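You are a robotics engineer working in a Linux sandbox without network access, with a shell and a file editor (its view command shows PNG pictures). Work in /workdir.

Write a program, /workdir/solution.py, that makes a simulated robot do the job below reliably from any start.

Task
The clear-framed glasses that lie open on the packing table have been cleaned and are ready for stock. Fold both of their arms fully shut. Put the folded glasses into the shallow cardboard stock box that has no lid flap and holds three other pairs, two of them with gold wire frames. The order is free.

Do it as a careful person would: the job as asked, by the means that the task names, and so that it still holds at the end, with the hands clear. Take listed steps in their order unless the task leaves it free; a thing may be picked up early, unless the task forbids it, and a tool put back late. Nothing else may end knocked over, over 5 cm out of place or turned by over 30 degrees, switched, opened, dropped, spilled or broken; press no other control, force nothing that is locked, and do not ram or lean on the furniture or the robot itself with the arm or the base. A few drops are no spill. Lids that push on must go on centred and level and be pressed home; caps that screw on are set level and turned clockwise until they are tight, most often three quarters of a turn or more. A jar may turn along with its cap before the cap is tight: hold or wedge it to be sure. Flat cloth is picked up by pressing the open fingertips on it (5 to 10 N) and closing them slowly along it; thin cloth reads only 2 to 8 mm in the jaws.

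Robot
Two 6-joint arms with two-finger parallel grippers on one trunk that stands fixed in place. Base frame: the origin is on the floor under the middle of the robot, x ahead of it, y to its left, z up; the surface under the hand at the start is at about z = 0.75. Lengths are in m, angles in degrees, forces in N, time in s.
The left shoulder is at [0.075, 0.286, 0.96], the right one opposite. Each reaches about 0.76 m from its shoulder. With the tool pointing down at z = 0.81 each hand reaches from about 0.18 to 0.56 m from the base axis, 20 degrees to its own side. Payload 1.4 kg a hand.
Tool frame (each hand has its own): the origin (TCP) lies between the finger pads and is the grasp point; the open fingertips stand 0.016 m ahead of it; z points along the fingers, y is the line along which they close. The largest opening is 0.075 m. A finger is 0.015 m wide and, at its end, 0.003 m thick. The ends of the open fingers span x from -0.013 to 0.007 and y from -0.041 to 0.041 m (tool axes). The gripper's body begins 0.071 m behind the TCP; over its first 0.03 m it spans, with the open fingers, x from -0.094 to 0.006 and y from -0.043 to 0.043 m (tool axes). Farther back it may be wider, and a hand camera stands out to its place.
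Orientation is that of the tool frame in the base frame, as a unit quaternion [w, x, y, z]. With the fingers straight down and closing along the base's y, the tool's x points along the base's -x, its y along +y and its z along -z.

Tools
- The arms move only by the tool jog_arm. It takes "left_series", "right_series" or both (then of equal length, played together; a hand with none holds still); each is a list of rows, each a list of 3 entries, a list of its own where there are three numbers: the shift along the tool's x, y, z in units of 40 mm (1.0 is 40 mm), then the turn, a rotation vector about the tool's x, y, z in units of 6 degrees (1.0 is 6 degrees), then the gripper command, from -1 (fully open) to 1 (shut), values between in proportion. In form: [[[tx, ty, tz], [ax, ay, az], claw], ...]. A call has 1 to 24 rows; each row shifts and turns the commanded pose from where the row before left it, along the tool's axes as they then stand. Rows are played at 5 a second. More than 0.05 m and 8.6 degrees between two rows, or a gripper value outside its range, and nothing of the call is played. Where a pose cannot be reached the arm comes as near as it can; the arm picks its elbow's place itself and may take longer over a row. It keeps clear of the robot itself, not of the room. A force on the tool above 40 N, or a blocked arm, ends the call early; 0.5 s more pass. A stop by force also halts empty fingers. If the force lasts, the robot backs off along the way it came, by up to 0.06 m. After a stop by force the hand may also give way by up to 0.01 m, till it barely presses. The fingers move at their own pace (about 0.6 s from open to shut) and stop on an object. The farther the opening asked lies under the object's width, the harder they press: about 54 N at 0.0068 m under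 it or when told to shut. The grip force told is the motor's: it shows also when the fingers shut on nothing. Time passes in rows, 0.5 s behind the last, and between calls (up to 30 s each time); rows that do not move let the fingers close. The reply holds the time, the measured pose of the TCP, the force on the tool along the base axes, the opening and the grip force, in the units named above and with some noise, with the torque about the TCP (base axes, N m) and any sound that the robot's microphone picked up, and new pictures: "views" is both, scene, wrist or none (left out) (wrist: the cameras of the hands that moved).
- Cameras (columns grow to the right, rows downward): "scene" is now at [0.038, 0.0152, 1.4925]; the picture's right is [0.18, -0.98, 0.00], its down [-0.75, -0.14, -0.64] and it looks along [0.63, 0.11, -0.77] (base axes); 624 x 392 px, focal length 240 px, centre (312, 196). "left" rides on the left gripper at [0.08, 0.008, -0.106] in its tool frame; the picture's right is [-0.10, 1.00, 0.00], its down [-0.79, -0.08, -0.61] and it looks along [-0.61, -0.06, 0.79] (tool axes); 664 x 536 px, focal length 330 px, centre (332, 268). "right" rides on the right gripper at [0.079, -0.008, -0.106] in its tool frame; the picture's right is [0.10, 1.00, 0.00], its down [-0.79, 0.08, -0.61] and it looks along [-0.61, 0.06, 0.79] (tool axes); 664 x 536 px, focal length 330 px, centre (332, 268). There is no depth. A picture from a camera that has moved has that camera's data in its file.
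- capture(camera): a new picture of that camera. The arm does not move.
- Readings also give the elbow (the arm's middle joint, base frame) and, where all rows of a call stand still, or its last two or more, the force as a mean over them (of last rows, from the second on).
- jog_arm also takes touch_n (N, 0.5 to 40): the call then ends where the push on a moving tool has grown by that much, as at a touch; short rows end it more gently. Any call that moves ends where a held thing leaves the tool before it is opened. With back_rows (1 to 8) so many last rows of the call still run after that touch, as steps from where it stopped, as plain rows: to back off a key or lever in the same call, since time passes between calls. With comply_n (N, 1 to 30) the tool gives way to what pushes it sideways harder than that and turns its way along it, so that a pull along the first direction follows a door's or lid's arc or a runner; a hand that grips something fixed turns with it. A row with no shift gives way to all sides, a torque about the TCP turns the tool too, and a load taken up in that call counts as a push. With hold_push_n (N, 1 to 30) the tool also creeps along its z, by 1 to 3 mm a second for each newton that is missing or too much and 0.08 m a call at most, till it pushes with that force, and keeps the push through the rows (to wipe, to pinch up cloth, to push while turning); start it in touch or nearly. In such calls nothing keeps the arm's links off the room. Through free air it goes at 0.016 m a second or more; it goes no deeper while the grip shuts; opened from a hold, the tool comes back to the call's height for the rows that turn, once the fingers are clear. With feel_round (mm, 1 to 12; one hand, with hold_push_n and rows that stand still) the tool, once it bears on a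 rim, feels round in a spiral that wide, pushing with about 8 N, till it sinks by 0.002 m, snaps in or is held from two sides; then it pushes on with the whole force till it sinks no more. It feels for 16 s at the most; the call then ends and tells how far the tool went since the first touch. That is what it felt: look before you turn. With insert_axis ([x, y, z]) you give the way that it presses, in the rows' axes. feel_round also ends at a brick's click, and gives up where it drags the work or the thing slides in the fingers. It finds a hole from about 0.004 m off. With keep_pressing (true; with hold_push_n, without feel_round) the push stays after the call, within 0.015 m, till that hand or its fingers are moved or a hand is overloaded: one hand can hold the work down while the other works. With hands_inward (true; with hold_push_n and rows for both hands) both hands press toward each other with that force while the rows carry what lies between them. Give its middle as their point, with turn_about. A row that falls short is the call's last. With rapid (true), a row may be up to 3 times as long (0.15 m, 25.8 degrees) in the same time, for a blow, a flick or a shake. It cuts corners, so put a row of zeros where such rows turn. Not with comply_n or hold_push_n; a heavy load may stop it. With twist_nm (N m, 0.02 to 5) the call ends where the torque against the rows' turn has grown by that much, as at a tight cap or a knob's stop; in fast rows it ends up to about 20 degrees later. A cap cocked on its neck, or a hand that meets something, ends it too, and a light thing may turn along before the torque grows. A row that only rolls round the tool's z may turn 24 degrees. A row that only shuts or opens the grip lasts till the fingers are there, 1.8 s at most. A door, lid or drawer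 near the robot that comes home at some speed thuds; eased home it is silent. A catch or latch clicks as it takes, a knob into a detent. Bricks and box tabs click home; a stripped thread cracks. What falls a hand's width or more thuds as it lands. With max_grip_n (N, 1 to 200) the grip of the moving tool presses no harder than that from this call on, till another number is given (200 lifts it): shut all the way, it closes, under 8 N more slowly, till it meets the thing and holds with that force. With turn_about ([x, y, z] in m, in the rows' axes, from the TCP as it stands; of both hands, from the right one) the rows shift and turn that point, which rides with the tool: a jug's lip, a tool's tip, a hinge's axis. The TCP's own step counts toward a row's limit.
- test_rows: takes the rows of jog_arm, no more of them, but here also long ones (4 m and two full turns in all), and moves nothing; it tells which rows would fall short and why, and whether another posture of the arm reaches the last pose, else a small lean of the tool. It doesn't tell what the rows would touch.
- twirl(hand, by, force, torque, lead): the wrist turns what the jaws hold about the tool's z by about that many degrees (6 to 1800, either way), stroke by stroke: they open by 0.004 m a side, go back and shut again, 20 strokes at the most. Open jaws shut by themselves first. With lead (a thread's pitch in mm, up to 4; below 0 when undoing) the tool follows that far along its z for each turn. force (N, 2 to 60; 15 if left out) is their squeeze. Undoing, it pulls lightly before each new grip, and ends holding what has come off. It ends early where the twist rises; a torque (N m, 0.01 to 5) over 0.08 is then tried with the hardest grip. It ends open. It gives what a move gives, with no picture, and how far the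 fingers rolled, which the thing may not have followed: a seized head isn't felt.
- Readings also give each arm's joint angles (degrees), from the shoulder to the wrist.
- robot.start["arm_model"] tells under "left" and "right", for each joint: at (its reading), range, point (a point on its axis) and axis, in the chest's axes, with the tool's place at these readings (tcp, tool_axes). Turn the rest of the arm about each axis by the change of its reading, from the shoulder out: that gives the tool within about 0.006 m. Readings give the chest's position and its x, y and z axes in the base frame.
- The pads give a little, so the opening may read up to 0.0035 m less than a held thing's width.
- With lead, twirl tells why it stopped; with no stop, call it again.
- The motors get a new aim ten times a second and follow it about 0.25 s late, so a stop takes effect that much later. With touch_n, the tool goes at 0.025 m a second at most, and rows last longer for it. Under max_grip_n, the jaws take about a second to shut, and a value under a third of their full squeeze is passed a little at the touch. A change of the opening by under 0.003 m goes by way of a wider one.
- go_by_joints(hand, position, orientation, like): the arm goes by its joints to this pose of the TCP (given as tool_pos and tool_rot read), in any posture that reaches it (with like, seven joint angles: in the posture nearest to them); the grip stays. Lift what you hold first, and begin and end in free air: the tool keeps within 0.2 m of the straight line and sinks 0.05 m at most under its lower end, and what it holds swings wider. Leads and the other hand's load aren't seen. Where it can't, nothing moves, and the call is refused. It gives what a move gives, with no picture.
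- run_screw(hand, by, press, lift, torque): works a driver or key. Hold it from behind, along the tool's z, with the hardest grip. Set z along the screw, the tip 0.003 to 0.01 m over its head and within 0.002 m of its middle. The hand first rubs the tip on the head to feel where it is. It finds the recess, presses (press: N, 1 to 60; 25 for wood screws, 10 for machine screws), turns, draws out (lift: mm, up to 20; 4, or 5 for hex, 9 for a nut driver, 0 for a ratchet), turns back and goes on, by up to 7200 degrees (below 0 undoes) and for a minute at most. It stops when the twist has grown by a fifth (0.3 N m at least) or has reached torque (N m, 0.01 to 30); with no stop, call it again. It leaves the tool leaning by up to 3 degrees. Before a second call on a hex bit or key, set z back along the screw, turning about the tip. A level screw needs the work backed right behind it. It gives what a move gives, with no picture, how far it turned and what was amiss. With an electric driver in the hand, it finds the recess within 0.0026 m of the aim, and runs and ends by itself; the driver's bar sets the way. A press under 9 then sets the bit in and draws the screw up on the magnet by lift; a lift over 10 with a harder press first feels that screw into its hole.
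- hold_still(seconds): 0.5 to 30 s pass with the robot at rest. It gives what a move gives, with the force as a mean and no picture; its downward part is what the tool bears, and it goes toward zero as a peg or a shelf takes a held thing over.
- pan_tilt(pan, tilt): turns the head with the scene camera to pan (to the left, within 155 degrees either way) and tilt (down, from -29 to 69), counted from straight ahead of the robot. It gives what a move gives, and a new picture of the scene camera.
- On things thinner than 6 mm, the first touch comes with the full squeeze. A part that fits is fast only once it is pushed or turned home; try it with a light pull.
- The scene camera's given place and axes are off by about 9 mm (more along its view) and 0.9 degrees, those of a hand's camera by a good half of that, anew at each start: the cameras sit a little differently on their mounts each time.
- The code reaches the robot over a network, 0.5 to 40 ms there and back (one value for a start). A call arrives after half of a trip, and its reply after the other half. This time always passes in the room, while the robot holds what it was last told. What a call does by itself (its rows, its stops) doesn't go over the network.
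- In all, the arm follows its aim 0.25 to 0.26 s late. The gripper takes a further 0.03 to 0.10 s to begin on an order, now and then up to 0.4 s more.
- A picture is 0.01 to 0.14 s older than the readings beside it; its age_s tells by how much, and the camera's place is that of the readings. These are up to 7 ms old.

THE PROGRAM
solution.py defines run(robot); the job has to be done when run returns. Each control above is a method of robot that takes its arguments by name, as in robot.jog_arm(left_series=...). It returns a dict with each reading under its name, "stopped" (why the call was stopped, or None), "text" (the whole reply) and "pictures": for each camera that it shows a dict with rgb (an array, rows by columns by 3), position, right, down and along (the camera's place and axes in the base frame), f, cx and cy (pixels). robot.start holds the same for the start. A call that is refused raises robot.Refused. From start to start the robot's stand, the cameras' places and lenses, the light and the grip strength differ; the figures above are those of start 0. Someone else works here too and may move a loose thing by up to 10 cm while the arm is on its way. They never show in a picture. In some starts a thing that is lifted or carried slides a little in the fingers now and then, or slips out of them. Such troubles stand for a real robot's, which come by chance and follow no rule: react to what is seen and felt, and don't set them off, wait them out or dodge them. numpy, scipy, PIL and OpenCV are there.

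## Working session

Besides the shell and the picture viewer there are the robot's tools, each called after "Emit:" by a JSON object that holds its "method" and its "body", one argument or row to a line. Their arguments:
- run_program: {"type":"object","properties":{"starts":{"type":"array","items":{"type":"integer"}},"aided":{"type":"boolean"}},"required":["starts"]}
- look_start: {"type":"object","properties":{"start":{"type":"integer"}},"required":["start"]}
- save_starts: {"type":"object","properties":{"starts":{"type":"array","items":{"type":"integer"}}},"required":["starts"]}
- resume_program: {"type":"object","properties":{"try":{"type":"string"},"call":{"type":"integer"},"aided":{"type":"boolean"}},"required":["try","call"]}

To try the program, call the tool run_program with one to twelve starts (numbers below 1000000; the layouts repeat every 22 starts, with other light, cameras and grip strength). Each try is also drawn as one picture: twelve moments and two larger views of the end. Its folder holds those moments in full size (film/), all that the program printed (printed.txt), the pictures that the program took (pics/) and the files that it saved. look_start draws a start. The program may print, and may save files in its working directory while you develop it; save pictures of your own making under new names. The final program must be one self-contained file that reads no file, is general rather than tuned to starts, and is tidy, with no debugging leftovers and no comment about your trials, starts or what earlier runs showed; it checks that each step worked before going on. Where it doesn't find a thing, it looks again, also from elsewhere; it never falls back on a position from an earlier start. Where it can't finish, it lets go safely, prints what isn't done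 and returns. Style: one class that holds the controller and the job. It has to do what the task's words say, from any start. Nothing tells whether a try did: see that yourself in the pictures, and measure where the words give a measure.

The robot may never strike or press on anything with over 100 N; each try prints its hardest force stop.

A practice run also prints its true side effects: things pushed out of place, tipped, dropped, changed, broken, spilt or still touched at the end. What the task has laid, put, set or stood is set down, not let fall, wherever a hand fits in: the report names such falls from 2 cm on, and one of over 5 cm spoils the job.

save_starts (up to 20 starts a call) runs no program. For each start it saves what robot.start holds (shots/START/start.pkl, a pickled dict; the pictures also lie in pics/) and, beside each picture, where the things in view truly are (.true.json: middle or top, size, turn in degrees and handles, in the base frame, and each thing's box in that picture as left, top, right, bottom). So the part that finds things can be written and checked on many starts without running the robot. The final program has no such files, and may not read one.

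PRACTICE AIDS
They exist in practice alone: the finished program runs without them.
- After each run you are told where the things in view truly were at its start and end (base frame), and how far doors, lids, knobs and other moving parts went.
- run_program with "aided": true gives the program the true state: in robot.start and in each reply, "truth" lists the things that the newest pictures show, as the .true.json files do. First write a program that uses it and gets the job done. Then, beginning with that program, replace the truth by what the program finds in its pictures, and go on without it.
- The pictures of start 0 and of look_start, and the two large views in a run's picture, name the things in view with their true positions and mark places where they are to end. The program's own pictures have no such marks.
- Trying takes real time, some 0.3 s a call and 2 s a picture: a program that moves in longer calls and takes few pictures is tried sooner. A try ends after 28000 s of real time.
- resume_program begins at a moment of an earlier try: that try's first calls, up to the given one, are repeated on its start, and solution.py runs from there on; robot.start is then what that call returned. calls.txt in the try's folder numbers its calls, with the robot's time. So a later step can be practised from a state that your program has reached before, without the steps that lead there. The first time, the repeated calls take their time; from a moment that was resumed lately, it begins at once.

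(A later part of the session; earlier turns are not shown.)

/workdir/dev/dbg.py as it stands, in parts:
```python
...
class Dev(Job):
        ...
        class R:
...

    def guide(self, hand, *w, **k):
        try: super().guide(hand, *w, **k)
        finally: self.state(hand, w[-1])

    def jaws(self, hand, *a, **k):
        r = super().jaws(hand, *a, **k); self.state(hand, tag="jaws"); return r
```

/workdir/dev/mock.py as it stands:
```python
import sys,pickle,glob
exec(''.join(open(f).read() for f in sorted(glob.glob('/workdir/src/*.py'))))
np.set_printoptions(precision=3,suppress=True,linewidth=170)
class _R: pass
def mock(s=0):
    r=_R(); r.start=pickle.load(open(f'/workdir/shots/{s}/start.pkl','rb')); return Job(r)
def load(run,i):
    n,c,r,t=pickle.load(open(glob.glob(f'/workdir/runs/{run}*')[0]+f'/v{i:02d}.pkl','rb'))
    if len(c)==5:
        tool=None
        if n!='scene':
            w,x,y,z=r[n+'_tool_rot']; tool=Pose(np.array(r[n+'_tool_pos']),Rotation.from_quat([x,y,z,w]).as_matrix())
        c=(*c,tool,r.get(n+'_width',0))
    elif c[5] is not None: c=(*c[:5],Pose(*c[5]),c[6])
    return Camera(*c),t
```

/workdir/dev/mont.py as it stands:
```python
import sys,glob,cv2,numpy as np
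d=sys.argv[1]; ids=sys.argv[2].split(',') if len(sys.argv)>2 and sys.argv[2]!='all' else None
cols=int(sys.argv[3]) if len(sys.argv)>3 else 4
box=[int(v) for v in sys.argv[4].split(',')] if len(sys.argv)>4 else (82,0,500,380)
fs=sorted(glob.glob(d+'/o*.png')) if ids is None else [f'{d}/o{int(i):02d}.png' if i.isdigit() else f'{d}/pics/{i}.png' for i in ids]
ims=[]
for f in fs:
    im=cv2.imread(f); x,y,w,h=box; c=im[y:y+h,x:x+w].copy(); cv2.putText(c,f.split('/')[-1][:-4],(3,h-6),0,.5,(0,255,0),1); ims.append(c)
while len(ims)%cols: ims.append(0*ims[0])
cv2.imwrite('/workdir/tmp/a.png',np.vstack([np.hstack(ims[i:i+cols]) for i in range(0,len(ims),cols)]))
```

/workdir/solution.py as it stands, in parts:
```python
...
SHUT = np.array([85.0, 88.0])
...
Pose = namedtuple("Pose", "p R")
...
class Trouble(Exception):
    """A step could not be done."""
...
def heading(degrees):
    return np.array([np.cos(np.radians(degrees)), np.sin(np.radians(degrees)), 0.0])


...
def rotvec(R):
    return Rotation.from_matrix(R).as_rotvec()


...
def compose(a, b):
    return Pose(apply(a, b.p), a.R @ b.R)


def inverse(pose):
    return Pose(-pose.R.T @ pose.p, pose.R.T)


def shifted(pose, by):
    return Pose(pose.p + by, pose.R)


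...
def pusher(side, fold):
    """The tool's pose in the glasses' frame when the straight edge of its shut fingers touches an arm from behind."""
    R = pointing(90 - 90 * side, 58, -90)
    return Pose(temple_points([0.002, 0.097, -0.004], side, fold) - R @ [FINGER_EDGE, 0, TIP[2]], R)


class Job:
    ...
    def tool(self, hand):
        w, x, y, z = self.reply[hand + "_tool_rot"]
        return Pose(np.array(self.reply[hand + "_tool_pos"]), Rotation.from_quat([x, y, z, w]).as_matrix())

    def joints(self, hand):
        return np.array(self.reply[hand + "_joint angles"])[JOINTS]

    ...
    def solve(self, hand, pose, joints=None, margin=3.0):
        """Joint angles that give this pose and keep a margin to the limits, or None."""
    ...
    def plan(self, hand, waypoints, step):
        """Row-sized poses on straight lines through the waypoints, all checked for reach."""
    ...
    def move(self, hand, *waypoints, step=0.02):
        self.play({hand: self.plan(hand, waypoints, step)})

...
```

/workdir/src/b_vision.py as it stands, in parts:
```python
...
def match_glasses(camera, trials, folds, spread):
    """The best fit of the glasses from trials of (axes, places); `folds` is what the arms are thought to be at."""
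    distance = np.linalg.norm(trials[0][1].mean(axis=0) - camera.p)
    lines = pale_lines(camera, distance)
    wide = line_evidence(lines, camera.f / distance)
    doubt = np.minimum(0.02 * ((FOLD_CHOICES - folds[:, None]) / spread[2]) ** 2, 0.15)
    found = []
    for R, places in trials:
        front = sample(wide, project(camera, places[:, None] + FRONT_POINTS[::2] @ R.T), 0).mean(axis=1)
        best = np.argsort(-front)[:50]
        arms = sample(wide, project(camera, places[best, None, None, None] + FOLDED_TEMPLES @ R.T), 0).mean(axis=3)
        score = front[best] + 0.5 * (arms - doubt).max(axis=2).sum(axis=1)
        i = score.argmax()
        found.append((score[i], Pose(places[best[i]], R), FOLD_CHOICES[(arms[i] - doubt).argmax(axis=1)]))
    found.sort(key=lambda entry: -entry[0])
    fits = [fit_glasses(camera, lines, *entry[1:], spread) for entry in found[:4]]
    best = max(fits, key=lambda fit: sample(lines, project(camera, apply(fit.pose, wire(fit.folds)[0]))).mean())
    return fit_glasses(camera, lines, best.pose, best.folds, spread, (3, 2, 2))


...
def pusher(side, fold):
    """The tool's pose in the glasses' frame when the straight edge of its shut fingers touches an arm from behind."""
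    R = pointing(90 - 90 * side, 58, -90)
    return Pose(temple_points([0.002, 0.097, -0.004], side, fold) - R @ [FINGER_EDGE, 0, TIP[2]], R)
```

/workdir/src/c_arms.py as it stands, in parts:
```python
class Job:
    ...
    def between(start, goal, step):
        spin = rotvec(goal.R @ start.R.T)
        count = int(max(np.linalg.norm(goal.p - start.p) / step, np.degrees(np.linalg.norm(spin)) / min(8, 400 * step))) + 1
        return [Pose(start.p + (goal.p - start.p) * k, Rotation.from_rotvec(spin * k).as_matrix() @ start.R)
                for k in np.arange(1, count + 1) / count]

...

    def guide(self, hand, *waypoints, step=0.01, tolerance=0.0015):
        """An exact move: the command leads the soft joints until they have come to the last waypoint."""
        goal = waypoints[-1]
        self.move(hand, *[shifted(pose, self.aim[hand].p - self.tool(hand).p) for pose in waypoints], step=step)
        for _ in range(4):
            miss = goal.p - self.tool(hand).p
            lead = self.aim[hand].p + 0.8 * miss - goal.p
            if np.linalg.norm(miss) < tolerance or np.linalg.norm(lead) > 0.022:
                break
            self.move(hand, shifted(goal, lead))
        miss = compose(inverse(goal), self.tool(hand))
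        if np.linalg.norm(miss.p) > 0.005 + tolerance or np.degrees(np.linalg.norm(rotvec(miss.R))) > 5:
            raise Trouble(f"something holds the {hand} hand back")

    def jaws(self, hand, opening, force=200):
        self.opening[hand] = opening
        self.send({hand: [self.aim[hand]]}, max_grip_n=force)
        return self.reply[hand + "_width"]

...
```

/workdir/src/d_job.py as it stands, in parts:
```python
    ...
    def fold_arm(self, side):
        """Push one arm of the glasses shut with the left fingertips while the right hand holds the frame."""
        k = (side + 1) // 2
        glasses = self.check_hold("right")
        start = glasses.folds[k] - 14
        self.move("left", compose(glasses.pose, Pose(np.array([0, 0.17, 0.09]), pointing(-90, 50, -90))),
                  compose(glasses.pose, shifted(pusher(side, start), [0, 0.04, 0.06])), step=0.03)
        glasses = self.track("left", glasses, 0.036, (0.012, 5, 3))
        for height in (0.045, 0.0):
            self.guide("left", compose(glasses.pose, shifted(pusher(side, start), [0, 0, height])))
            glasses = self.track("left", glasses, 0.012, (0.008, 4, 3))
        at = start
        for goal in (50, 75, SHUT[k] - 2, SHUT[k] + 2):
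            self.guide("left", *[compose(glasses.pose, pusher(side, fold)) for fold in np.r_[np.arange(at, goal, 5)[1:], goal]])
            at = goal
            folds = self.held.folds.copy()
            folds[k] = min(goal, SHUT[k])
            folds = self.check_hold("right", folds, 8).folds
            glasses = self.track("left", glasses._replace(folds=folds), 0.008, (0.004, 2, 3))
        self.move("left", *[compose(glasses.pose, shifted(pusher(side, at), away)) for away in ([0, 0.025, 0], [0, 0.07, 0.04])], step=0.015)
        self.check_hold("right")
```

```bash
cd /workdir && cat runs/011_start3/log.txt | head -24 | cut -c1-190; cat > dev/m.sh <<'E'
#!/bin/bash
# m.sh RUN ids [cols] [scale]
python3 /workdir/dev/mont.py $(ls -d /workdir/runs/$1* | head -1) $2 ${3:-4} 0,0,664,536 && python3 -c "
import cv2; im=cv2.imread('/workdir/tmp/a.png'); cv2.imwrite('/workdir/tmp/a.png',cv2.resize(im,None,fx=${4:-.6},fy=${4:-.6},interpolation=cv2.INTER_AREA))"
E
chmod +x dev/m.sh; sed -i 's/c=im\[y:y+h,x:x+w\].copy();/c=im[y:y+h,x:x+w].copy(); c=cv2.copyMakeBorder(c,0,h-c.shape[0],0,w-c.shape[1],0);/' dev/mont.py; dev/m.sh 011 2,4,6,8,9,10 3
```

```text
([True, True], [array([ 0.0748,  0.0069, -0.1052]), array([ 0.078 , -0.0125, -0.1056])])
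[1] t6.3 scene p[ 0.5432 -0.119   0.7584] yaw 50.3 z[-0.09  0.02  1.  ] folds[3.9 0.7] sup[1. 1. 1.] | G[0.533, -0.124, 0.773] y-129.0 t84 l=4.0 r=0.5
[2] t12.8 right p[ 0.533  -0.1145  0.7576] yaw 51.6 z[-0.06  0.01  1.  ] folds[4.3 1. ] sup[1. 1. 1.] | G[0.533, -0.124, 0.773] y-129.0 t84 l=4.0 r=0.5
    right p[ 0.5258 -0.1334  0.8362] err[ 0.9  0.1 -0.9] [-0.2 -0.5 -0.5] lead[ 0. -1. -7.] F[1.4, 1.3, 1.1] w0.0304 g0.1 
[3] t16.3 right p[ 0.5338 -0.1172  0.7556] yaw 51.4 z[-0.08 -0.01  1.  ] folds[4.3 0.5] sup[1. 1. 1.] | G[0.533, -0.124, 0.773] y-129.0 t84 l=4.0 r=0.5
    right p[ 0.5262 -0.1363  0.8001] err[-0.7  0.8 -1.7] [ 0.  -0.4 -0.1] lead[-2.  1. -3.] F[6.0, 1.4, -0.4] w0.0304 g0.0 
[4] t21.8 right p[ 0.5325 -0.117   0.7581] yaw 51.6 z[-0.09  0.01  1.  ] folds[ 4.6 -0.3] sup[1.   1.   0.94] | G[0.533, -0.124, 0.773] y-129.0 t84 l=4.0 r=0.5
    right p[ 0.5272 -0.1359  0.7834] err[-0.   0.3  0.7] [ 0.5 -0.6 -0.2] lead[-3.  0. -6.] F[0.8, -0.8, 1.6] w0.0304 g0.1 
[5] t24.7 right p[ 0.5318 -0.1185  0.7588] yaw 51.7 z[-0.08  0.02  1.  ] folds[ 5.2 -0.6] sup[1.   1.   0.93] | G[0.533, -0.124, 0.773] y-129.0 t84 l=4.0 r=0.5
    right p[ 0.5262 -0.1376  0.7831] err[-0.4 -0.  -0.4] [ 0.5 -0.3 -0.2] lead[-1. -0. -4.] F[-4.8, -2.4, -0.3] w0.0304 g0.0 
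   jaws right p[ 0.5276 -0.1386  0.7835] err[ 2.4 -0.7  4.1] [ 0.1 -0.4 -0.3] lead[0. 0. 0.] F[-2.1, -0.4, 1.2] w0.0037 g11.3 
[6] t29.5 right p[ 0.5321 -0.1187  0.757 ] yaw 54.6 z[-0.07 -0.01  1.  ] folds[6.  0.2] sup[1. 1. 1.] | G[0.532, -0.124, 0.773] y-127.0 t85 l=5.4 r=0.5
    right p[ 0.47   -0.0875  0.7989] err[-0.1 -0.3 -0. ] [-0.8  0.6 -0.1] lead[1. 4. 8.] F[-2.4, -0.9, -1.6] w0.0037 g10.9 
   jaws left p[0.3605 0.4    1.1197] err[ 0.5 -0.  -0.3] [-0.1  0.1 -0.2] lead[0. 0. 0.] F[-0.3, 0.1, 0.6] w0.0004 g0.2 
[7] t43.6 right p[ 0.4719 -0.0639  0.7743] yaw 48.6 z[ 0.13 -0.12  0.98] folds[ 6.3 -0.2] sup[1. 1. 1.] | G[0.476, -0.075, 0.789] y-133.0 t97 l=5.4 r=0.4
[8] t48.2 left p[ 0.472  -0.073   0.7798] yaw 48.1 z[ 0.13 -0.06  0.99] folds[74.8  0.2] sup[1.   0.86 1.  ] | G[0.476, -0.074, 0.79] y-133.0 t97 l=5.4 r=0.4
    left p[0.4673 0.0697 0.8397] err[0.8 0.1 0.2] [-0.  -0.4  0. ] lead[-1. -2. -2.] F[-1.8, 1.1, 1.6] w0.0004 g0.0 
[9] t53.1 left p[ 0.4703 -0.0755  0.7804] yaw 48.4 z[ 0.13 -0.06  0.99] folds[74.4 -0.5] sup[1.   0.86 1.  ] | G[0.477, -0.074, 0.79] y-133.0 t97 l=5.4 r=0.4
    left p[0.4581 0.0691 0.7951] err[-0.2 -0.8 -0.3] [-0.3 -0.4 -0. ] lead[-2.  1. -4.] F[1.0, 0.5, 2.1] w0.0004 g0.0 
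[10] t57.2 left p[ 0.4687 -0.0726  0.782 ] yaw 47.2 z[ 0.13 -0.05  0.99] folds[74.1  1.6] sup[1.   0.44 1.  ] | G[0.477, -0.074, 0.79] y-133.0 t97 l=5.4 r=0.4
    left p[ 0.4115 -0.019   0.7901] err[-2.7  0.3 -6.3] [ 2.1  3.6 -1. ] lead[14. -3. 13.] F[-3.4, 0.5, -2.2] w0.0003 g0.1 
Traceback (most recent call last):
  File "solution.py", line 590, in run
    try: go(j)
```

View /workdir/tmp/a.png

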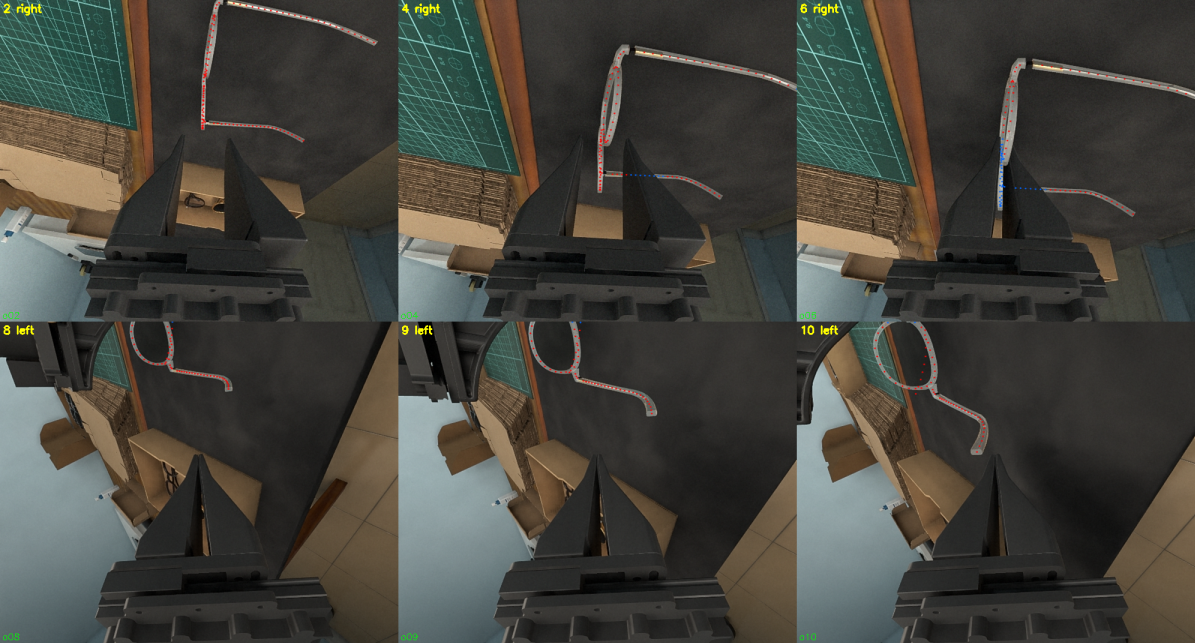

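```bash
cd /workdir && tail -8 runs/011_start3/calls.txt; cat > dev/e8.py <<'E'


def run(robot):
    j = Dev(robot)
    print(robot.start["left_joint angles"], robot.start["left_elbow"])
    G = Pose(np.array([0.4687, -0.0726, 0.782]), Rotation.align_vectors([[.13,-.05,.99], heading(47.2)], [[0,0,1],[1,0,0]])[0].as_matrix())
    for f in range(0, 90, 10):
        g = compose(G, pusher(1, f)); print(f, j.solve("left", g).round(0))
    path = j.plan("left", [compose(G, pusher(1, f)) for f in range(0, 90, 5)], .02)
    rows = []; a = j.aim["left"]
    for g in path:
        st = compose(inverse(a), g); a = g
        rows.append([(st.p / .04).tolist(), (np.degrees(rotvec(st.R)) / 6).tolist(), 1.0])
    print(robot.test_rows(left_series=rows[:24])["text"])
    for f in range(0, 60, 10):
        g = compose(G, pusher(1, f)); j.move("left", g); t = j.tool("left")
        print(f, (1e3*(t.p-g.p)).round(1), np.degrees(rotvec(t.R@g.R.T)).round(1), j.reply["left_force"], j.reply["left_wrist_torque"], j.joints("left"), j.reply["text"].split("head pan")[-1][:300])
E
cat src/*.py dev/dbg.py dev/e8.py > solution.py
```

```text
47 55.5 s jog_arm
48 56.2 s jog_arm
49 57.2 s hold_still
50 57.2 s capture
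51 60.5 s jog_arm
52 61.3 s jog_arm
53 62.0 s jog_arm
54 62.7 s jog_arm
```

Emit:
{"method": "resume_program", "body": {
  "try": "011_start3",
  "call": 48
}}

```text
start 3: the program ran to its end; ended at 61 s after 7 calls; force stops 0; side effects: clear glasses is still touched; clear glasses right is still touched; picture: runs/012_start3/film.png
truly, at the start (base frame, m): right temple arm middle [0.524, -0.032, 0.758], turned to 0.5 degrees (shut 88.0, open 0.0); left temple arm middle [0.442, -0.129, 0.757], turned to 4.0 degrees (shut 85.0, open 0.0); clear glasses middle [0.533, -0.124, 0.773], turned -129.0 degrees; left stock box top [0.658, 0.121, 0.753], turned -135.0 degrees; gold wire glasses middle [0.601, 0.179, 0.766], turned -133.0 degrees; left temple arm middle [0.605, 0.169, 0.755], turned to 85.0 degrees (shut 85.0, open 0.0); clear plastic bag middle [0.441, -0.494, 0.753], its own corners [[0.391, -0.394, 0.755], [0.333, -0.465, 0.751], [0.496, -0.597, 0.751], [0.554, -0.526, 0.755]], 100% lying open; right temple arm middle [0.612, 0.176, 0.761], turned to 87.6 degrees (shut 88.0, open 0.0); clear plastic bag middle [0.423, -0.514, 0.758], its own corners [[0.362, -0.42, 0.759], [0.313, -0.497, 0.762], [0.488, -0.612, 0.753], [0.538, -0.535, 0.759]], 100% lying open; clear plastic bag middle [0.426, -0.515, 0.755], its own corners [[0.351, -0.432, 0.754], [0.315, -0.516, 0.764], [0.505, -0.601, 0.753], [0.543, -0.518, 0.759]], 100% lying open
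truly, at the end (base frame, m): right temple arm middle [0.464, -0.009, 0.787], turned to 30.4 degrees (shut 88.0, open 0.0); left temple arm middle [0.391, -0.068, 0.792], turned to 6.5 degrees (shut 85.0, open 0.0); clear glasses middle [0.481, -0.074, 0.79], turned -134.0 degrees; left stock box top [0.658, 0.121, 0.753], turned -135.0 degrees; corner tab middle [0.748, -0.088, 0.804], turned to 0.0 degrees (shut 0.0, open 90.0); left temple arm middle [0.605, 0.169, 0.755], turned to 85.0 degrees (shut 85.0, open 0.0); corner tab middle [0.75, -0.086, 0.807], turned to 5.0 degrees (shut 0.0, open 90.0); gold wire glasses middle [0.601, 0.179, 0.766], turned -133.0 degrees; left stock box middle [0.658, 0.121, 0.779], turned -135.0 degrees; gold pilot sunglasses middle [0.65, 0.13, 0.766], turned -137.0 degrees; right temple arm middle [0.612, 0.176, 0.761], turned to 87.6 degrees (shut 88.0, open 0.0); left temple arm middle [0.703, 0.071, 0.755], turned to 85.0 degrees (shut 85.0, open 0.0); brown oval glasses middle [0.7, 0.08, 0.766], turned -135.0 degrees; right temple arm middle [0.71, 0.078, 0.761], turned to 87.6 degrees (shut 88.0, open 0.0); box near end wall middle [0.784, -0.058, 0.803], turned to 0.0 degrees (shut 0.0, open 90.0); box near end wall middle [0.786, -0.057, 0.806], turned to 3.0 degrees (shut 0.0, open 90.0)
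truly, parts that move: right temple arm turns from 88 (shut) to 0 (open) degrees: 0.5 at the start, 0.5 to 0.5 on the way, 0.5 at the end; left temple arm turns from 85 (shut) to 0 (open) degrees: 4 at the start, 4 to 4 on the way, 4 at the end; left temple arm turns from 85 (shut) to 0 (open) degrees: 85 at the start, 85 to 85 on the way, 85 at the end; right temple arm turns from 88 (shut) to 0 (open) degrees: 87.6 at the start, 87.6 to 87.6 on the way, 87.6 at the end; right temple arm turns from 88 (shut) to 0 (open) degrees: 0.5 at the start, 0.5 to 0.5 on the way, 0.5 at the end; left temple arm turns from 85 (shut) to 0 (open) degrees: 4 at the start, 4 to 4 on the way, 4 at the end; corner tab turns from 0 (shut) to 90 (open) degrees: 0 at the start, 0 to 0 on the way, 0 at the end; corner tab turns from 0 (shut) to 90 (open) degrees: 5 at the start, 5 to 5 on the way, 5 at the end
[18.2, 36.8, 0.0, 128.9, -33.4, 70.7, 76.3] [0.2288, 0.244, 1.1709]
0 [ 21.  35. 132. -35.  72.  77.]
10 [ 24.  34. 133. -36.  75.  79.]
20 [ 26.  34. 134. -37.  77.  81.]
30 [ 29.  34. 133. -37.  79.  83.]
40 [ 32.  35. 132. -37.  81.  84.]
50 [ 34.  37. 129. -36.  83.  86.]
60 [ 36.  38. 126. -35.  84.  87.]
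70 [ 38.  40. 122. -33.  85.  88.]
80 [ 38.  43. 118. -31.  86.  88.]
every row is in reach
0 [-4.6  3.4 -9.6] [0.6 1.7 0.1] [2.1, -0.4, -2.6] [0.03, 0.05, -0.07] [ 20.6  35.6 132.2 -34.2  72.3  76.7] , tilt: [-0.1, 54.0]
10 [-2.6  2.9 -8.7] [ 0.4  1.2 -0.1] [1.9, 0.2, -1.9] [-0.02, 0.05, -0.06] [ 23.2  35.3 133.4 -36.1  74.   78.5] , tilt: [-0.1, 54.0]
20 [-3.2  3.6 -9.8] [ 0.6  1.4 -0. ] [2.8, -0.2, -3.8] [-0.03, 0.02, -0.07] [ 26.1  35.2 133.9 -36.8  76.3  80.5] , tilt: [-0.1, 54.0]
30 [ -6.1   4.8 -10. ] [ 0.7  1.7 -0.2] [1.3, -0.3, -3.9] [-0.05, 0.01, -0.07] [ 29.   35.3 133.9 -36.9  78.4  82.4] , tilt: [-0.1, 54.0]
40 [-8.5  5.7 -8.2] [ 0.9  1.8 -0.6] [-3.8, 2.6, 2.7] [-0.01, -0.08, -0.02] [ 31.7  35.5 132.8 -36.2  80.2  84. ] , tilt: [-0.1, 54.0]
50 [-10.6   4.2  -9.2] [ 0.8  1.9 -0.8] [-3.6, 2.9, 1.6] [-0.03, -0.1, -0.03] [ 34.3  36.9 130.5 -35.6  81.8  85.6] , tilt: [-0.1, 54.0]
```

```bash
cd /workdir && python3 - <<'E'
s=open('src/c_arms.py').read()
a=s.index('    def guide(self'); b=s.index('    def jaws(self')
s=s[:a]+'''    def guide(self, hand, *waypoints, step=0.01, tolerance=0.0015):
        """An exact move, in short stretches: the command leads the soft joints by as much as they trail."""
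        path, last = [], shifted(self.aim[hand], self.tool(hand).p - self.aim[hand].p)
        for goal in waypoints:
            path += self.between(last, goal, step)
            last = goal
        stretches = [path[first:first + 3] for first in range(0, len(path), 3)]
        for count, stretch in enumerate(stretches + [[last]] * 5):
            lead = self.aim[hand].p - self.tool(hand).p
            if count >= len(stretches) and np.linalg.norm(last.p - self.tool(hand).p) < tolerance:
                return
            if np.linalg.norm(lead) > 0.035 or np.linalg.norm(self.reply[hand + "_force"]) > 25:
                break
            self.move(hand, *[shifted(pose, lead) for pose in stretch])
        if np.linalg.norm(last.p - self.tool(hand).p) > 0.005 + tolerance:
            raise Trouble(f"something holds the {hand} hand back")

'''+s[b:]
open('src/c_arms.py','w').write(s)
s=open('src/b_vision.py').read()
s=s.replace("[0.002, 0.097, -0.004]","[0.002, 0.072, -0.004]")
s=s.replace("/ spread[2]) ** 2, 0.15)","/ spread[2]) ** 2, 0.15 if spread[2] > 4 else 9.0)")
open('src/b_vision.py','w').write(s)
s=open('src/d_job.py').read()
s=s.replace("glasses.folds[k] - 14","glasses.folds[k] - 18").replace("np.arange(at, goal, 5)","np.arange(at, goal, 7)").replace("(50, 75, SHUT[k] - 2, SHUT[k] + 2)","(40, 70, SHUT[k] - 3, SHUT[k] + 3)")
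open('src/d_job.py','w').write(s)
E
cat src/*.py dev/dbg.py dev/e7.py > solution.py
```

```text
(no output)
```

Emit:
{"method": "run_program", "body": {
  "starts": [3],
  "aided": true
}}

```text
start 3: the program ran to its end; ended at 222 s after 233 calls; force stops 0; side effects: glasses tipped; picture: runs/013_start3/film.png
truly, at the start (base frame, m): right temple arm middle [0.524, -0.032, 0.758], turned to 0.5 degrees (shut 88.0, open 0.0); left temple arm middle [0.442, -0.129, 0.757], turned to 4.0 degrees (shut 85.0, open 0.0); clear glasses middle [0.533, -0.124, 0.773], turned -129.0 degrees; left stock box top [0.658, 0.121, 0.753], turned -135.0 degrees; gold wire glasses middle [0.601, 0.179, 0.766], turned -133.0 degrees; left temple arm middle [0.605, 0.169, 0.755], turned to 85.0 degrees (shut 85.0, open 0.0); clear plastic bag middle [0.441, -0.494, 0.753], its own corners [[0.391, -0.394, 0.755], [0.333, -0.465, 0.751], [0.496, -0.597, 0.751], [0.554, -0.526, 0.755]], 100% lying open; right temple arm middle [0.612, 0.176, 0.761], turned to 87.6 degrees (shut 88.0, open 0.0); clear plastic bag middle [0.423, -0.514, 0.758], its own corners [[0.362, -0.42, 0.759], [0.313, -0.497, 0.762], [0.488, -0.612, 0.753], [0.538, -0.535, 0.759]], 100% lying open; clear plastic bag middle [0.426, -0.515, 0.755], its own corners [[0.351, -0.432, 0.754], [0.315, -0.516, 0.764], [0.505, -0.601, 0.753], [0.543, -0.518, 0.759]], 100% lying open
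truly, at the end (base frame, m): right temple arm middle [0.624, 0.162, 0.761], turned to 87.5 degrees (shut 88.0, open 0.0); left temple arm middle [0.614, 0.157, 0.758], turned to 84.8 degrees (shut 85.0, open 0.0); clear glasses middle [0.621, 0.158, 0.772], turned -130.0 degrees; left stock box top [0.659, 0.121, 0.753], turned -135.0 degrees; clear plastic bag middle [0.423, -0.514, 0.758], its own corners [[0.362, -0.42, 0.759], [0.313, -0.497, 0.762], [0.488, -0.612, 0.753], [0.538, -0.535, 0.759]], 100% lying open; clear plastic bag middle [0.441, -0.494, 0.753], its own corners [[0.391, -0.394, 0.755], [0.333, -0.465, 0.751], [0.496, -0.597, 0.751], [0.554, -0.526, 0.755]], 100% lying open; clear plastic bag middle [0.426, -0.515, 0.755], its own corners [[0.351, -0.432, 0.754], [0.315, -0.516, 0.764], [0.505, -0.601, 0.753], [0.543, -0.518, 0.759]], 100% lying open; clear plastic bag middle [0.448, -0.543, 0.761], its own corners [[0.364, -0.469, 0.761], [0.337, -0.557, 0.765], [0.536, -0.619, 0.761], [0.564, -0.532, 0.762]], 100% lying open; black mailer pile middle [0.329, -0.604, 0.758], turned -142.0 degrees; black lens cloth middle [0.585, -0.446, 0.754], its own corners [[0.572, -0.356, 0.752], [0.592, -0.434, 0.753], [0.589, -0.529, 0.769], [0.593, -0.453, 0.753]], 73% lying open; black mailer bag middle [0.288, -0.646, 0.77], its own corners [[0.257, -0.476, 0.77], [0.139, -0.56, 0.771], [0.324, -0.821, 0.77], [0.442, -0.737, 0.771]], 100% lying open; black mailer bag middle [0.286, -0.643, 0.767], its own corners [[0.246, -0.475, 0.767], [0.132, -0.564, 0.767], [0.33, -0.816, 0.767], [0.444, -0.727, 0.768]], 100% lying open
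truly, parts that move: right temple arm turns from 88 (shut) to 0 (open) degrees: 0.5 at the start, 0.5 to 0.5 on the way, 0.5 at the end; left temple arm turns from 85 (shut) to 0 (open) degrees: 4 at the start, 4 to 4 on the way, 4 at the end; left temple arm turns from 85 (shut) to 0 (open) degrees: 85 at the start, 85 to 85 on the way, 85 at the end; right temple arm turns from 88 (shut) to 0 (open) degrees: 87.6 at the start, 87.6 to 87.6 on the way, 87.6 at the end; right temple arm turns from 88 (shut) to 0 (open) degrees: 0.5 at the start, 0.5 to 87.5 on the way, 87.5 at the end; left temple arm turns from 85 (shut) to 0 (open) degrees: 4 at the start, 4 to 85 on the way, 84.8 at the end; corner tab turns from 0 (shut) to 90 (open) degrees: 0 at the start, 0 to 0 on the way, 0 at the end; corner tab turns from 0 (shut) to 90 (open) degrees: 5 at the start, 0 to 5 on the way, 5 at the end
```

```bash
cd /workdir && tail -n +13 runs/013_start3/log.txt | cut -c1-175 | sed 's/ g[0-9.]* *$//'
```

```text
    right p[ 0.4727 -0.0857  0.7984] err[ 1.7  0.7 -0.4] [-0.3 -0.3 -0.1] lead[-0.  2. -1.] F[2.2, 0.1, 0.1] w0.0037
   jaws left p[0.3606 0.3996 1.1202] err[ 0.6 -0.4  0.2] [-0.2 -0.  -0.2] lead[0. 0. 0.] F[0.5, -0.6, 0.5] w0.0
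[7] t53.2 right p[ 0.4728 -0.0648  0.7726] yaw 48.7 z[ 0.11 -0.11  0.99] folds[ 5.2 -0.5] sup[1. 1. 1.] | G[0.477, -0.074, 0.786] y-133.0 t95 l=4.2 r=0.4
[8] t57.8 left p[ 0.4732 -0.0721  0.7767] yaw 48.0 z[ 0.1  -0.07  0.99] folds[5.5 0.4] sup[1. 0. 1.] | G[0.477, -0.074, 0.786] y-133.0 t95 l=4.2 r=0.4
    left p[0.4855 0.052  0.8346] err[ 0.8 -0.2  0.7] [0.1 0.1 0.1] lead[ 1. -3. -1.] F[-2.4, 1.4, 2.5] w0.0
[9] t61.8 left p[ 0.4718 -0.0751  0.7763] yaw 48.6 z[ 0.1  -0.07  0.99] folds[ 5.5 -0.3] sup[1. 0. 1.] | G[0.477, -0.074, 0.786] y-133.0 t95 l=4.3 r=0.4
    left p[0.478  0.0527 0.7902] err[0.6 0.4 0.5] [-0.2 -0.7 -0.4] lead[-3. -1. -5.] F[1.1, 0.3, 2.7] w0.0
[10] t65.0 left p[ 0.4696 -0.0743  0.7768] yaw 48.5 z[ 0.09 -0.07  0.99] folds[5.5 0.1] sup[1. 0. 1.] | G[0.477, -0.074, 0.786] y-133.0 t95 l=4.3 r=0.4
    left p[ 0.4379 -0.0061  0.7892] err[0.3 0.3 0.1] [ 0.   0.2 -0.4] lead[ 0. -2. -2.] F[-3.5, 2.5, 3.5] w0.0
[11] t71.0 right p[ 0.4723 -0.0655  0.7729] yaw 48.4 z[ 0.11 -0.1   0.99] folds[ 5.  40.1] sup[1. 1. 1.] | G[0.477, -0.073, 0.786] y-133.0 t95 l=4.3 r=40.7
[12] t72.2 left p[ 0.4707 -0.0749  0.7778] yaw 47.7 z[ 0.09 -0.07  0.99] folds[ 5.5 40.2] sup[0.91 0.   1.  ] | G[0.477, -0.073, 0.786] y-133.0 t95 l=4.3 r=40.7
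    left p[ 0.4473 -0.0433  0.787 ] err[ 0.7 -0.4  0.2] [-0.  -0.4 -0.2] lead[-1. -2. -4.] F[-1.4, 2.3, 3.8] w0.0
[13] t76.2 right p[ 0.4713 -0.0664  0.7726] yaw 48.9 z[ 0.14 -0.07  0.99] folds[ 5.1 71.7] sup[1.   1.   0.94] | G[0.477, -0.073, 0.786] y-133.0 t96 l=4.3 r=72.1
[14] t77.4 left p[ 0.4706 -0.0736  0.7783] yaw 44.5 z[ 0.1  -0.07  0.99] folds[ 2.2 72.2] sup[0.9  0.82 1.  ] | G[0.477, -0.073, 0.786] y-133.0 t96 l=4.3 r=72.1
    left p[ 0.457  -0.0564  0.784 ] err[-0.8  0.1 -1.2] [-0.1 -0.1  0. ] lead[ 0. -1. -3.] F[-3.0, 2.0, 1.6] w0.0
[15] t80.5 right p[ 0.4707 -0.0662  0.7707] yaw 49.6 z[ 0.17 -0.05  0.98] folds[ 5.5 82.8] sup[1. 1. 1.] | G[0.477, -0.073, 0.786] y-133.0 t95 l=4.3 r=83.1
[16] t81.7 left p[ 0.4719 -0.0721  0.7784] yaw 43.3 z[ 0.1  -0.04  0.99] folds[ 1.2 85. ] sup[0.89 0.94 1.  ] | G[0.477, -0.073, 0.786] y-133.0 t95 l=4.3 r=83.1
    left p[ 0.4638 -0.06    0.7828] err[-0.4  0.4 -1.4] [0.3 0.8 0.2] lead[ 5. -1.  3.] F[-3.7, 1.8, 1.3] w0.0
[17] t85.8 right p[ 0.4722 -0.0671  0.7716] yaw 49.5 z[ 0.17 -0.04  0.98] folds[ 5.7 87.9] sup[1. 1. 1.] | G[0.479, -0.073, 0.786] y-133.0 t95 l=4.3 r=87.7
[18] t87.0 left p[ 0.475  -0.0717  0.7783] yaw 43.0 z[ 0.09 -0.04  1.  ] folds[ 1.  89.9] sup[0.88 1.   1.  ] | G[0.479, -0.073, 0.786] y-133.0 t95 l=4.3 r=87.7
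[19] t90.2 right p[ 0.4726 -0.0666  0.7702] yaw 49.4 z[ 0.17 -0.03  0.99] folds[ 5.7 87.8] sup[1. 1. 1.] | G[0.479, -0.073, 0.786] y-133.0 t95 l=4.3 r=87.7
[20] t91.4 right p[ 0.4724 -0.0661  0.7682] yaw 49.5 z[ 0.18 -0.02  0.98] folds[ 5.7 87.6] sup[1. 1. 1.] | G[0.478, -0.073, 0.786] y-133.0 t95 l=4.3 r=87.7
[21] t97.7 left p[ 0.4732 -0.0746  0.7797] yaw 47.8 z[ 0.06 -0.05  1.  ] folds[ 5.8 89.9] sup[0.81 1.   1.  ] | G[0.478, -0.073, 0.786] y-133.0 t95 l=4.3 r=87.7
    left p[ 0.3535 -0.0878  0.8358] err[0.8 1.  0.4] [0.1 0.9 0.1] lead[ 2. -4. -0.] F[-1.4, 4.3, 2.7] w0.0
[22] t101.0 left p[ 0.4719 -0.0733  0.7801] yaw 48.3 z[ 0.07 -0.04  1.  ] folds[ 6.3 89.8] sup[0.92 1.   1.  ] | G[0.478, -0.073, 0.786] y-133.0 t95 l=4.3 r=87.7
    left p[ 0.3498 -0.0871  0.7925] err[ 0.6 -0.7  0.5] [-0.3 -0.  -0.2] lead[-1.  0. -3.] F[1.3, -0.3, 2.2] w0.0
[23] t104.2 left p[ 0.4693 -0.071   0.7802] yaw 49.6 z[ 0.07 -0.04  1.  ] folds[ 7.6 90.8] sup[1. 1. 1.] | G[0.478, -0.073, 0.786] y-133.0 t95 l=4.3 r=87.7
    left p[ 0.3966 -0.0483  0.7897] err[-0.7  0.1 -0.6] [0.7 0.6 0.1] lead[ 3. -2.  6.] F[-1.6, -0.1, -2.0] w0.0
[24] t108.6 right p[ 0.4735 -0.0644  0.7682] yaw 48.2 z[ 0.12 -0.08  0.99] folds[33.8 87.4] sup[1.   1.   0.92] | G[0.478, -0.073, 0.786] y-133.0 t95 l=33.9 r=87.7
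[25] t109.8 left p[ 0.4723 -0.071   0.7803] yaw 49.3 z[ 0.06 -0.04  1.  ] folds[36.1 90.4] sup[0.88 1.   1.  ] | G[0.478, -0.073, 0.786] y-133.0 t95 l=34.0 r=87.7
    left p[ 0.4371 -0.0506  0.786 ] err[-0.4  0.1 -1.7] [0.3 0.8 0.2] lead[ 3. -3.  7.] F[-0.9, -0.4, -2.6] w0.0
[26] t116.9 right p[ 0.4735 -0.0661  0.7689] yaw 46.2 z[ 0.12 -0.09  0.99] folds[66.1 87. ] sup[1. 1. 1.] | G[0.478, -0.073, 0.786] y-133.0 t95 l=68.0 r=87.7
[27] t118.1 left p[ 0.4731 -0.0722  0.7795] yaw 48.6 z[ 0.06 -0.04  1.  ] folds[67.7 89.1] sup[0.89 1.   1.  ] | G[0.478, -0.073, 0.786] y-133.0 t95 l=68.0 r=87.7
    left p[ 0.4516 -0.0578  0.7858] err[-0.5  0.2 -0. ] [1.1 1.6 0.3] lead[ 7. -5.  8.] F[-5.4, 4.8, 2.7] w0.0
[28] t121.2 right p[ 0.4716 -0.0655  0.7678] yaw 47.1 z[ 0.16 -0.09  0.98] folds[80.8 88. ] sup[1.   1.   0.93] | G[0.478, -0.073, 0.786] y-133.0 t95 l=82.2 r=87.7
[29] t122.4 left p[ 0.4732 -0.0706  0.7797] yaw 49.6 z[ 0.07 -0.05  1.  ] folds[85.6 84.9] sup[0.84 1.   1.  ] | G[0.478, -0.073, 0.786] y-133.0 t95 l=82.3 r=87.7
    left p[ 0.4583 -0.0622  0.7862] err[ 0.1 -1.2  0.5] [ 1.   1.5 -0.2] lead[ 7. -5.  8.] F[-4.8, 4.1, -0.2] w0.0
[30] t124.3 right p[ 0.474  -0.0672  0.768 ] yaw 47.1 z[ 0.16 -0.09  0.98] folds[84.4 87.4] sup[1.   1.   0.86] | G[0.482, -0.076, 0.786] y-133.0 t95 l=85.0 r=87.7
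[31] t125.5 left p[ 0.4771 -0.0732  0.78  ] yaw 50.2 z[ 0.07 -0.06  1.  ] folds[86.9 86.5] sup[0.83 1.   1.  ] | G[0.482, -0.076, 0.786] y-133.0 t95 l=85.0 r=87.7
[32] t128.7 right p[ 0.4741 -0.0672  0.7687] yaw 46.5 z[ 0.16 -0.08  0.98] folds[83.4 87.1] sup[1.   1.   0.86] | G[0.481, -0.075, 0.786] y-133.0 t95 l=85.0 r=87.7
    right p[ 0.4602 -0.0757  0.7992] err[-0.7 -0.1 -0.9] [-0.4  1.4 -0.3] lead[2. 2. 7.] F[3.3, 1.9, -1.3] w0.0037
[33] t138.0 right p[ 0.4706 -0.0652  0.7652] yaw 48.1 z[-0.2   0.2   0.96] folds[83.1 86.9] sup[1.   1.   0.86] | G[0.469, -0.067, 0.787] y-130.0 t68 l=85.0 r=87.7
    right p[ 0.4586 -0.0761  0.7901] err[-1.1  0.  -0.2] [ 0.4  0.4 -0.2] lead[-2. -1. -2.] F[0.7, 0.3, 1.2] w0.0037
[34] t141.6 right p[ 0.4694 -0.0683  0.7499] yaw 47.8 z[-0.22  0.2   0.95] folds[83.  85.6] sup[0.88 1.   0.69] | G[0.468, -0.068, 0.778] y-130.0 t68 l=84.9 r=87.7
   jaws right p[ 0.4591 -0.0762  0.7907] err[0.9 1.  2.7] [ 0.4  0.1 -0.3] lead[0. 0. 0.] F[1.5, -0.2, 1.1] w0.0158
[35] t145.7 right p[ 0.4704 -0.064   0.7448] yaw 54.9 z[-0.32  0.23  0.92] folds[88.  87.5] sup[0.94 1.   0.9 ] | G[0.468, -0.066, 0.769] y-123.0 t60 l=84.8 r=87.5
[36] t151.3 scene p[ 0.4769 -0.068   0.757 ] yaw 55.4 z[-0.31  0.23  0.92] folds[83.6 85.9] sup[0.97 1.   0.96] | G[0.468, -0.066, 0.769] y-123.0 t60 l=84.8 r=87.5
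[37] t159.2 left p[ 0.4723 -0.0739  0.7548] yaw 56.5 z[-0.39  0.28  0.88] folds[83.5 87.7] sup[1. 1. 1.] | G[0.468, -0.066, 0.769] y-123.0 t60 l=84.8 r=87.5
    left p[ 0.439  -0.071   0.8303] err[ 0.3 -0.2  0.7] [-0.   0.4 -0.4] lead[-1. -1.  0.] F[0.5, 0.5, 0.9] w0.03
[38] t162.5 left p[ 0.4709 -0.0741  0.7559] yaw 56.6 z[-0.42  0.27  0.87] folds[83.8 87.8] sup[1. 1. 1.] | G[0.468, -0.066, 0.769] y-123.0 t60 l=84.8 r=87.5
    left p[ 0.4486 -0.0816  0.801 ] err[-0.5 -0.9 -0.2] [-0.1  0.4 -0. ] lead[ 2. -3. -2.] F[-3.7, 6.1, 1.1] w0.03
[39] t165.5 left p[ 0.4709 -0.074   0.7558] yaw 56.3 z[-0.41  0.27  0.87] folds[83.7 87.8] sup[1. 1. 1.] | G[0.468, -0.066, 0.769] y-123.0 t60 l=84.8 r=87.5
    left p[ 0.4576 -0.0853  0.7804] err[-0.5  1.  -1.6] [ 0.1  0.4 -0. ] lead[ 3. -0.  2.] F[-2.6, 3.5, -0.6] w0.03
[40] t171.5 left p[ 0.4726 -0.0729  0.7591] yaw 58.5 z[-0.45  0.29  0.85] folds[83.2 87.7] sup[1. 1. 1.] | G[0.469, -0.067, 0.769] y-121.0 t59 l=84.8 r=87.6
    left p[ 0.4606 -0.0845  0.7858] err[0.9 0.1 0.4] [ 0.3  0.6 -0.2] lead[4. 0. 8.] F[4.7, -7.5, -3.3] w0.03
   jaws left p[ 0.4612 -0.0843  0.7874] err[-2.9 -0.  -6.5] [ 0.2  0.5 -0.1] lead[0. 0. 0.] F[3.3, -3.5, 0.3] w0.0036
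[41] t177.2 left p[ 0.4742 -0.0759  0.7605] yaw 58.1 z[-0.45  0.28  0.85] folds[82.2 86.9] sup[1.   1.   0.85] | G[0.47, -0.068, 0.769] y-119.0 t59 l=85.0 r=87.6
    left p[ 0.462  -0.0833  0.8733] err[ 1.2 -0.9  0.6] [0.9 0.7 0.1] lead[ 5. -3. 13.] F[-0.6, -0.3, -2.1] w0.0036
[42] t181.6 left p[ 0.4747 -0.076   0.8464] yaw 45.3 z[-0.32  0.32  0.89] folds[82.3 87.2] sup[1.   1.   0.92] | G[0.472, -0.069, 0.855] y-131.0 t64 l=84.9 r=87.6
    left p[0.6149 0.1446 0.8893] err[-0.3  0.7 -0.5] [-0.  -0.2  0.5] lead[ 2.  1. -2.] F[-13.0, 2.0, -0.9] w0.0036
[43] t191.6 left p[0.6275 0.1451 0.8559] yaw 46.6 z[-0.36  0.33  0.87] folds[82.5 86.2] sup[1.   0.94 0.88] | G[0.625, 0.157, 0.873] y-131.0 t63 l=84.8 r=87.5
    left p[0.6175 0.1501 0.8608] err[ 0.6 -0.4 -1.2] [-0.2 -0.4  0.3] lead[ 1.  1. -5.] F[-0.2, -0.7, 1.6] w0.0034
[44] t194.6 left p[0.6235 0.1439 0.8241] yaw 47.3 z[-0.36  0.33  0.87] folds[83.7 86.8] sup[1. 1. 1.] | G[0.626, 0.158, 0.841] y-133.0 t64 l=84.7 r=87.5
    left p[0.624  0.1563 0.8411] err[ 0.8 -0.4  1.2] [-0.2 -0.1  0.2] lead[ 3.  1. -1.] F[-12.3, 1.2, 0.4] w0.0034
[45] t197.5 left p[0.6334 0.1536 0.8053] yaw 44.0 z[-0.33  0.32  0.89] folds[82.5 86.7] sup[1. 1. 1.] | G[0.633, 0.164, 0.821] y-135.0 t65 l=84.7 r=87.5
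    left p[0.6204 0.1548 0.8238] err[ 1.3  0.9 -0.3] [ 0.2 -0.  -0.4] lead[ 2.  1. -2.] F[2.6, -1.5, 0.4] w0.0034
[46] t199.7 left p[0.6354 0.1563 0.7905] yaw 41.6 z[-0.32  0.36  0.88] folds[80. 83.] sup[1.  1.  0.6] | G[0.629, 0.164, 0.803] y-134.0 t64 l=84.7 r=87.5
    left p[0.6154 0.1478 0.8143] err[ 1.7 -0.3  3. ] [-0.5 -0.3 -0.4] lead[ 1. -2. -3.] F[-3.2, 0.4, 1.5] w0.0034
[47] t205.4 left p[0.6292 0.1511 0.7825] yaw 44.9 z[-0.33  0.33  0.89] folds[80.9 86.2] sup[1.   1.   0.71] | G[0.624, 0.158, 0.794] y-131.0 t64 l=85.0 r=87.6
    left p[0.6132 0.1468 0.7994] err[-1.3 -0.8 -0.4] [ 0.1  0.3 -0.3] lead[ 1. -1.  1.] F[-12.5, 3.3, 0.2] w0.0034
[48] t209.7 left p[0.6251 0.1513 0.7725] yaw 46.1 z[-0.33  0.33  0.89] folds[81.6 86.9] sup[1.   1.   0.79] | G[0.623, 0.158, 0.781] y-131.0 t64 l=84.9 r=87.6
   jaws left p[0.6146 0.1483 0.8013] err[-0.9  1.9  0.8] [ 0.2  0.1 -0.1] lead[0. 0. 0.] F[-0.5, 0.1, 0.4] w0.0165
```

```bash
cd /workdir && python3 - <<'E'
exec(open('dev/mock.py').read())
for i in range(43,52):
    cam,t=load('013',i)
    cv2.imwrite(f'runs/013_start3/o{i+50}.png',cam.rgb[:,:,::-1])
    print(i,[(x['name'][:9],x.get('centre'),x.get('yaw'),x.get('tilt')) for x in t if 'glasses' in x['name']])
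E
dev/m.sh 013 93,94,96,98,99,100 3 .8
```

```text
43 [('clear gla', [0.625, 0.157, 0.873], -131.0, 63), ('gold wire', [0.601, 0.179, 0.766], -133.0, 5), ('gold pilo', [0.65, 0.13, 0.766], -137.0, 5), ('brown ova', [0.7, 0.08, 0.766], -135.0, 5)]
44 [('clear gla', [0.626, 0.158, 0.841], -133.0, 64), ('gold wire', [0.601, 0.179, 0.766], -133.0, 5), ('gold pilo', [0.65, 0.13, 0.766], -137.0, 5), ('brown ova', [0.7, 0.08, 0.766], -135.0, 5)]
45 [('clear gla', [0.633, 0.164, 0.821], -135.0, 65), ('gold wire', [0.601, 0.179, 0.766], -133.0, 5), ('gold pilo', [0.65, 0.13, 0.766], -137.0, 5), ('brown ova', [0.7, 0.08, 0.766], -135.0, 5)]
46 [('clear gla', [0.629, 0.164, 0.803], -134.0, 64), ('gold wire', [0.601, 0.18, 0.766], -133.0, 5), ('gold pilo', [0.651, 0.13, 0.766], -137.0, 5), ('brown ova', [0.7, 0.08, 0.766], -135.0, 5)]
47 [('clear gla', [0.624, 0.158, 0.794], -131.0, 64), ('gold wire', [0.599, 0.176, 0.773], -126.0, 59), ('gold pilo', [0.651, 0.129, 0.766], -138.0, 5), ('brown ova', [0.7, 0.08, 0.766], -135.0, 5)]
48 [('clear gla', [0.623, 0.158, 0.781], -131.0, 64), ('gold wire', [0.599, 0.176, 0.773], -126.0, 59), ('gold pilo', [0.657, 0.125, 0.766], -132.0, 5), ('brown ova', [0.7, 0.08, 0.766], -135.0, 5)]
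49 [('clear gla', [0.621, 0.158, 0.772], -130.0, 60), ('gold wire', [0.599, 0.176, 0.773], -126.0, 59), ('gold pilo', [0.657, 0.125, 0.766], -132.0, 5), ('brown ova', [0.7, 0.08, 0.766], -135.0, 5)]
50 [('clear gla', [0.621, 0.158, 0.772], -130.0, 60), ('gold wire', [0.599, 0.176, 0.773], -126.0, 59), ('gold pilo', [0.657, 0.125, 0.766], -132.0, 5), ('brown ova', [0.7, 0.08, 0.766], -135.0, 5)]
51 [('clear gla', [0.621, 0.158, 0.772], -130.0, 60)]
```

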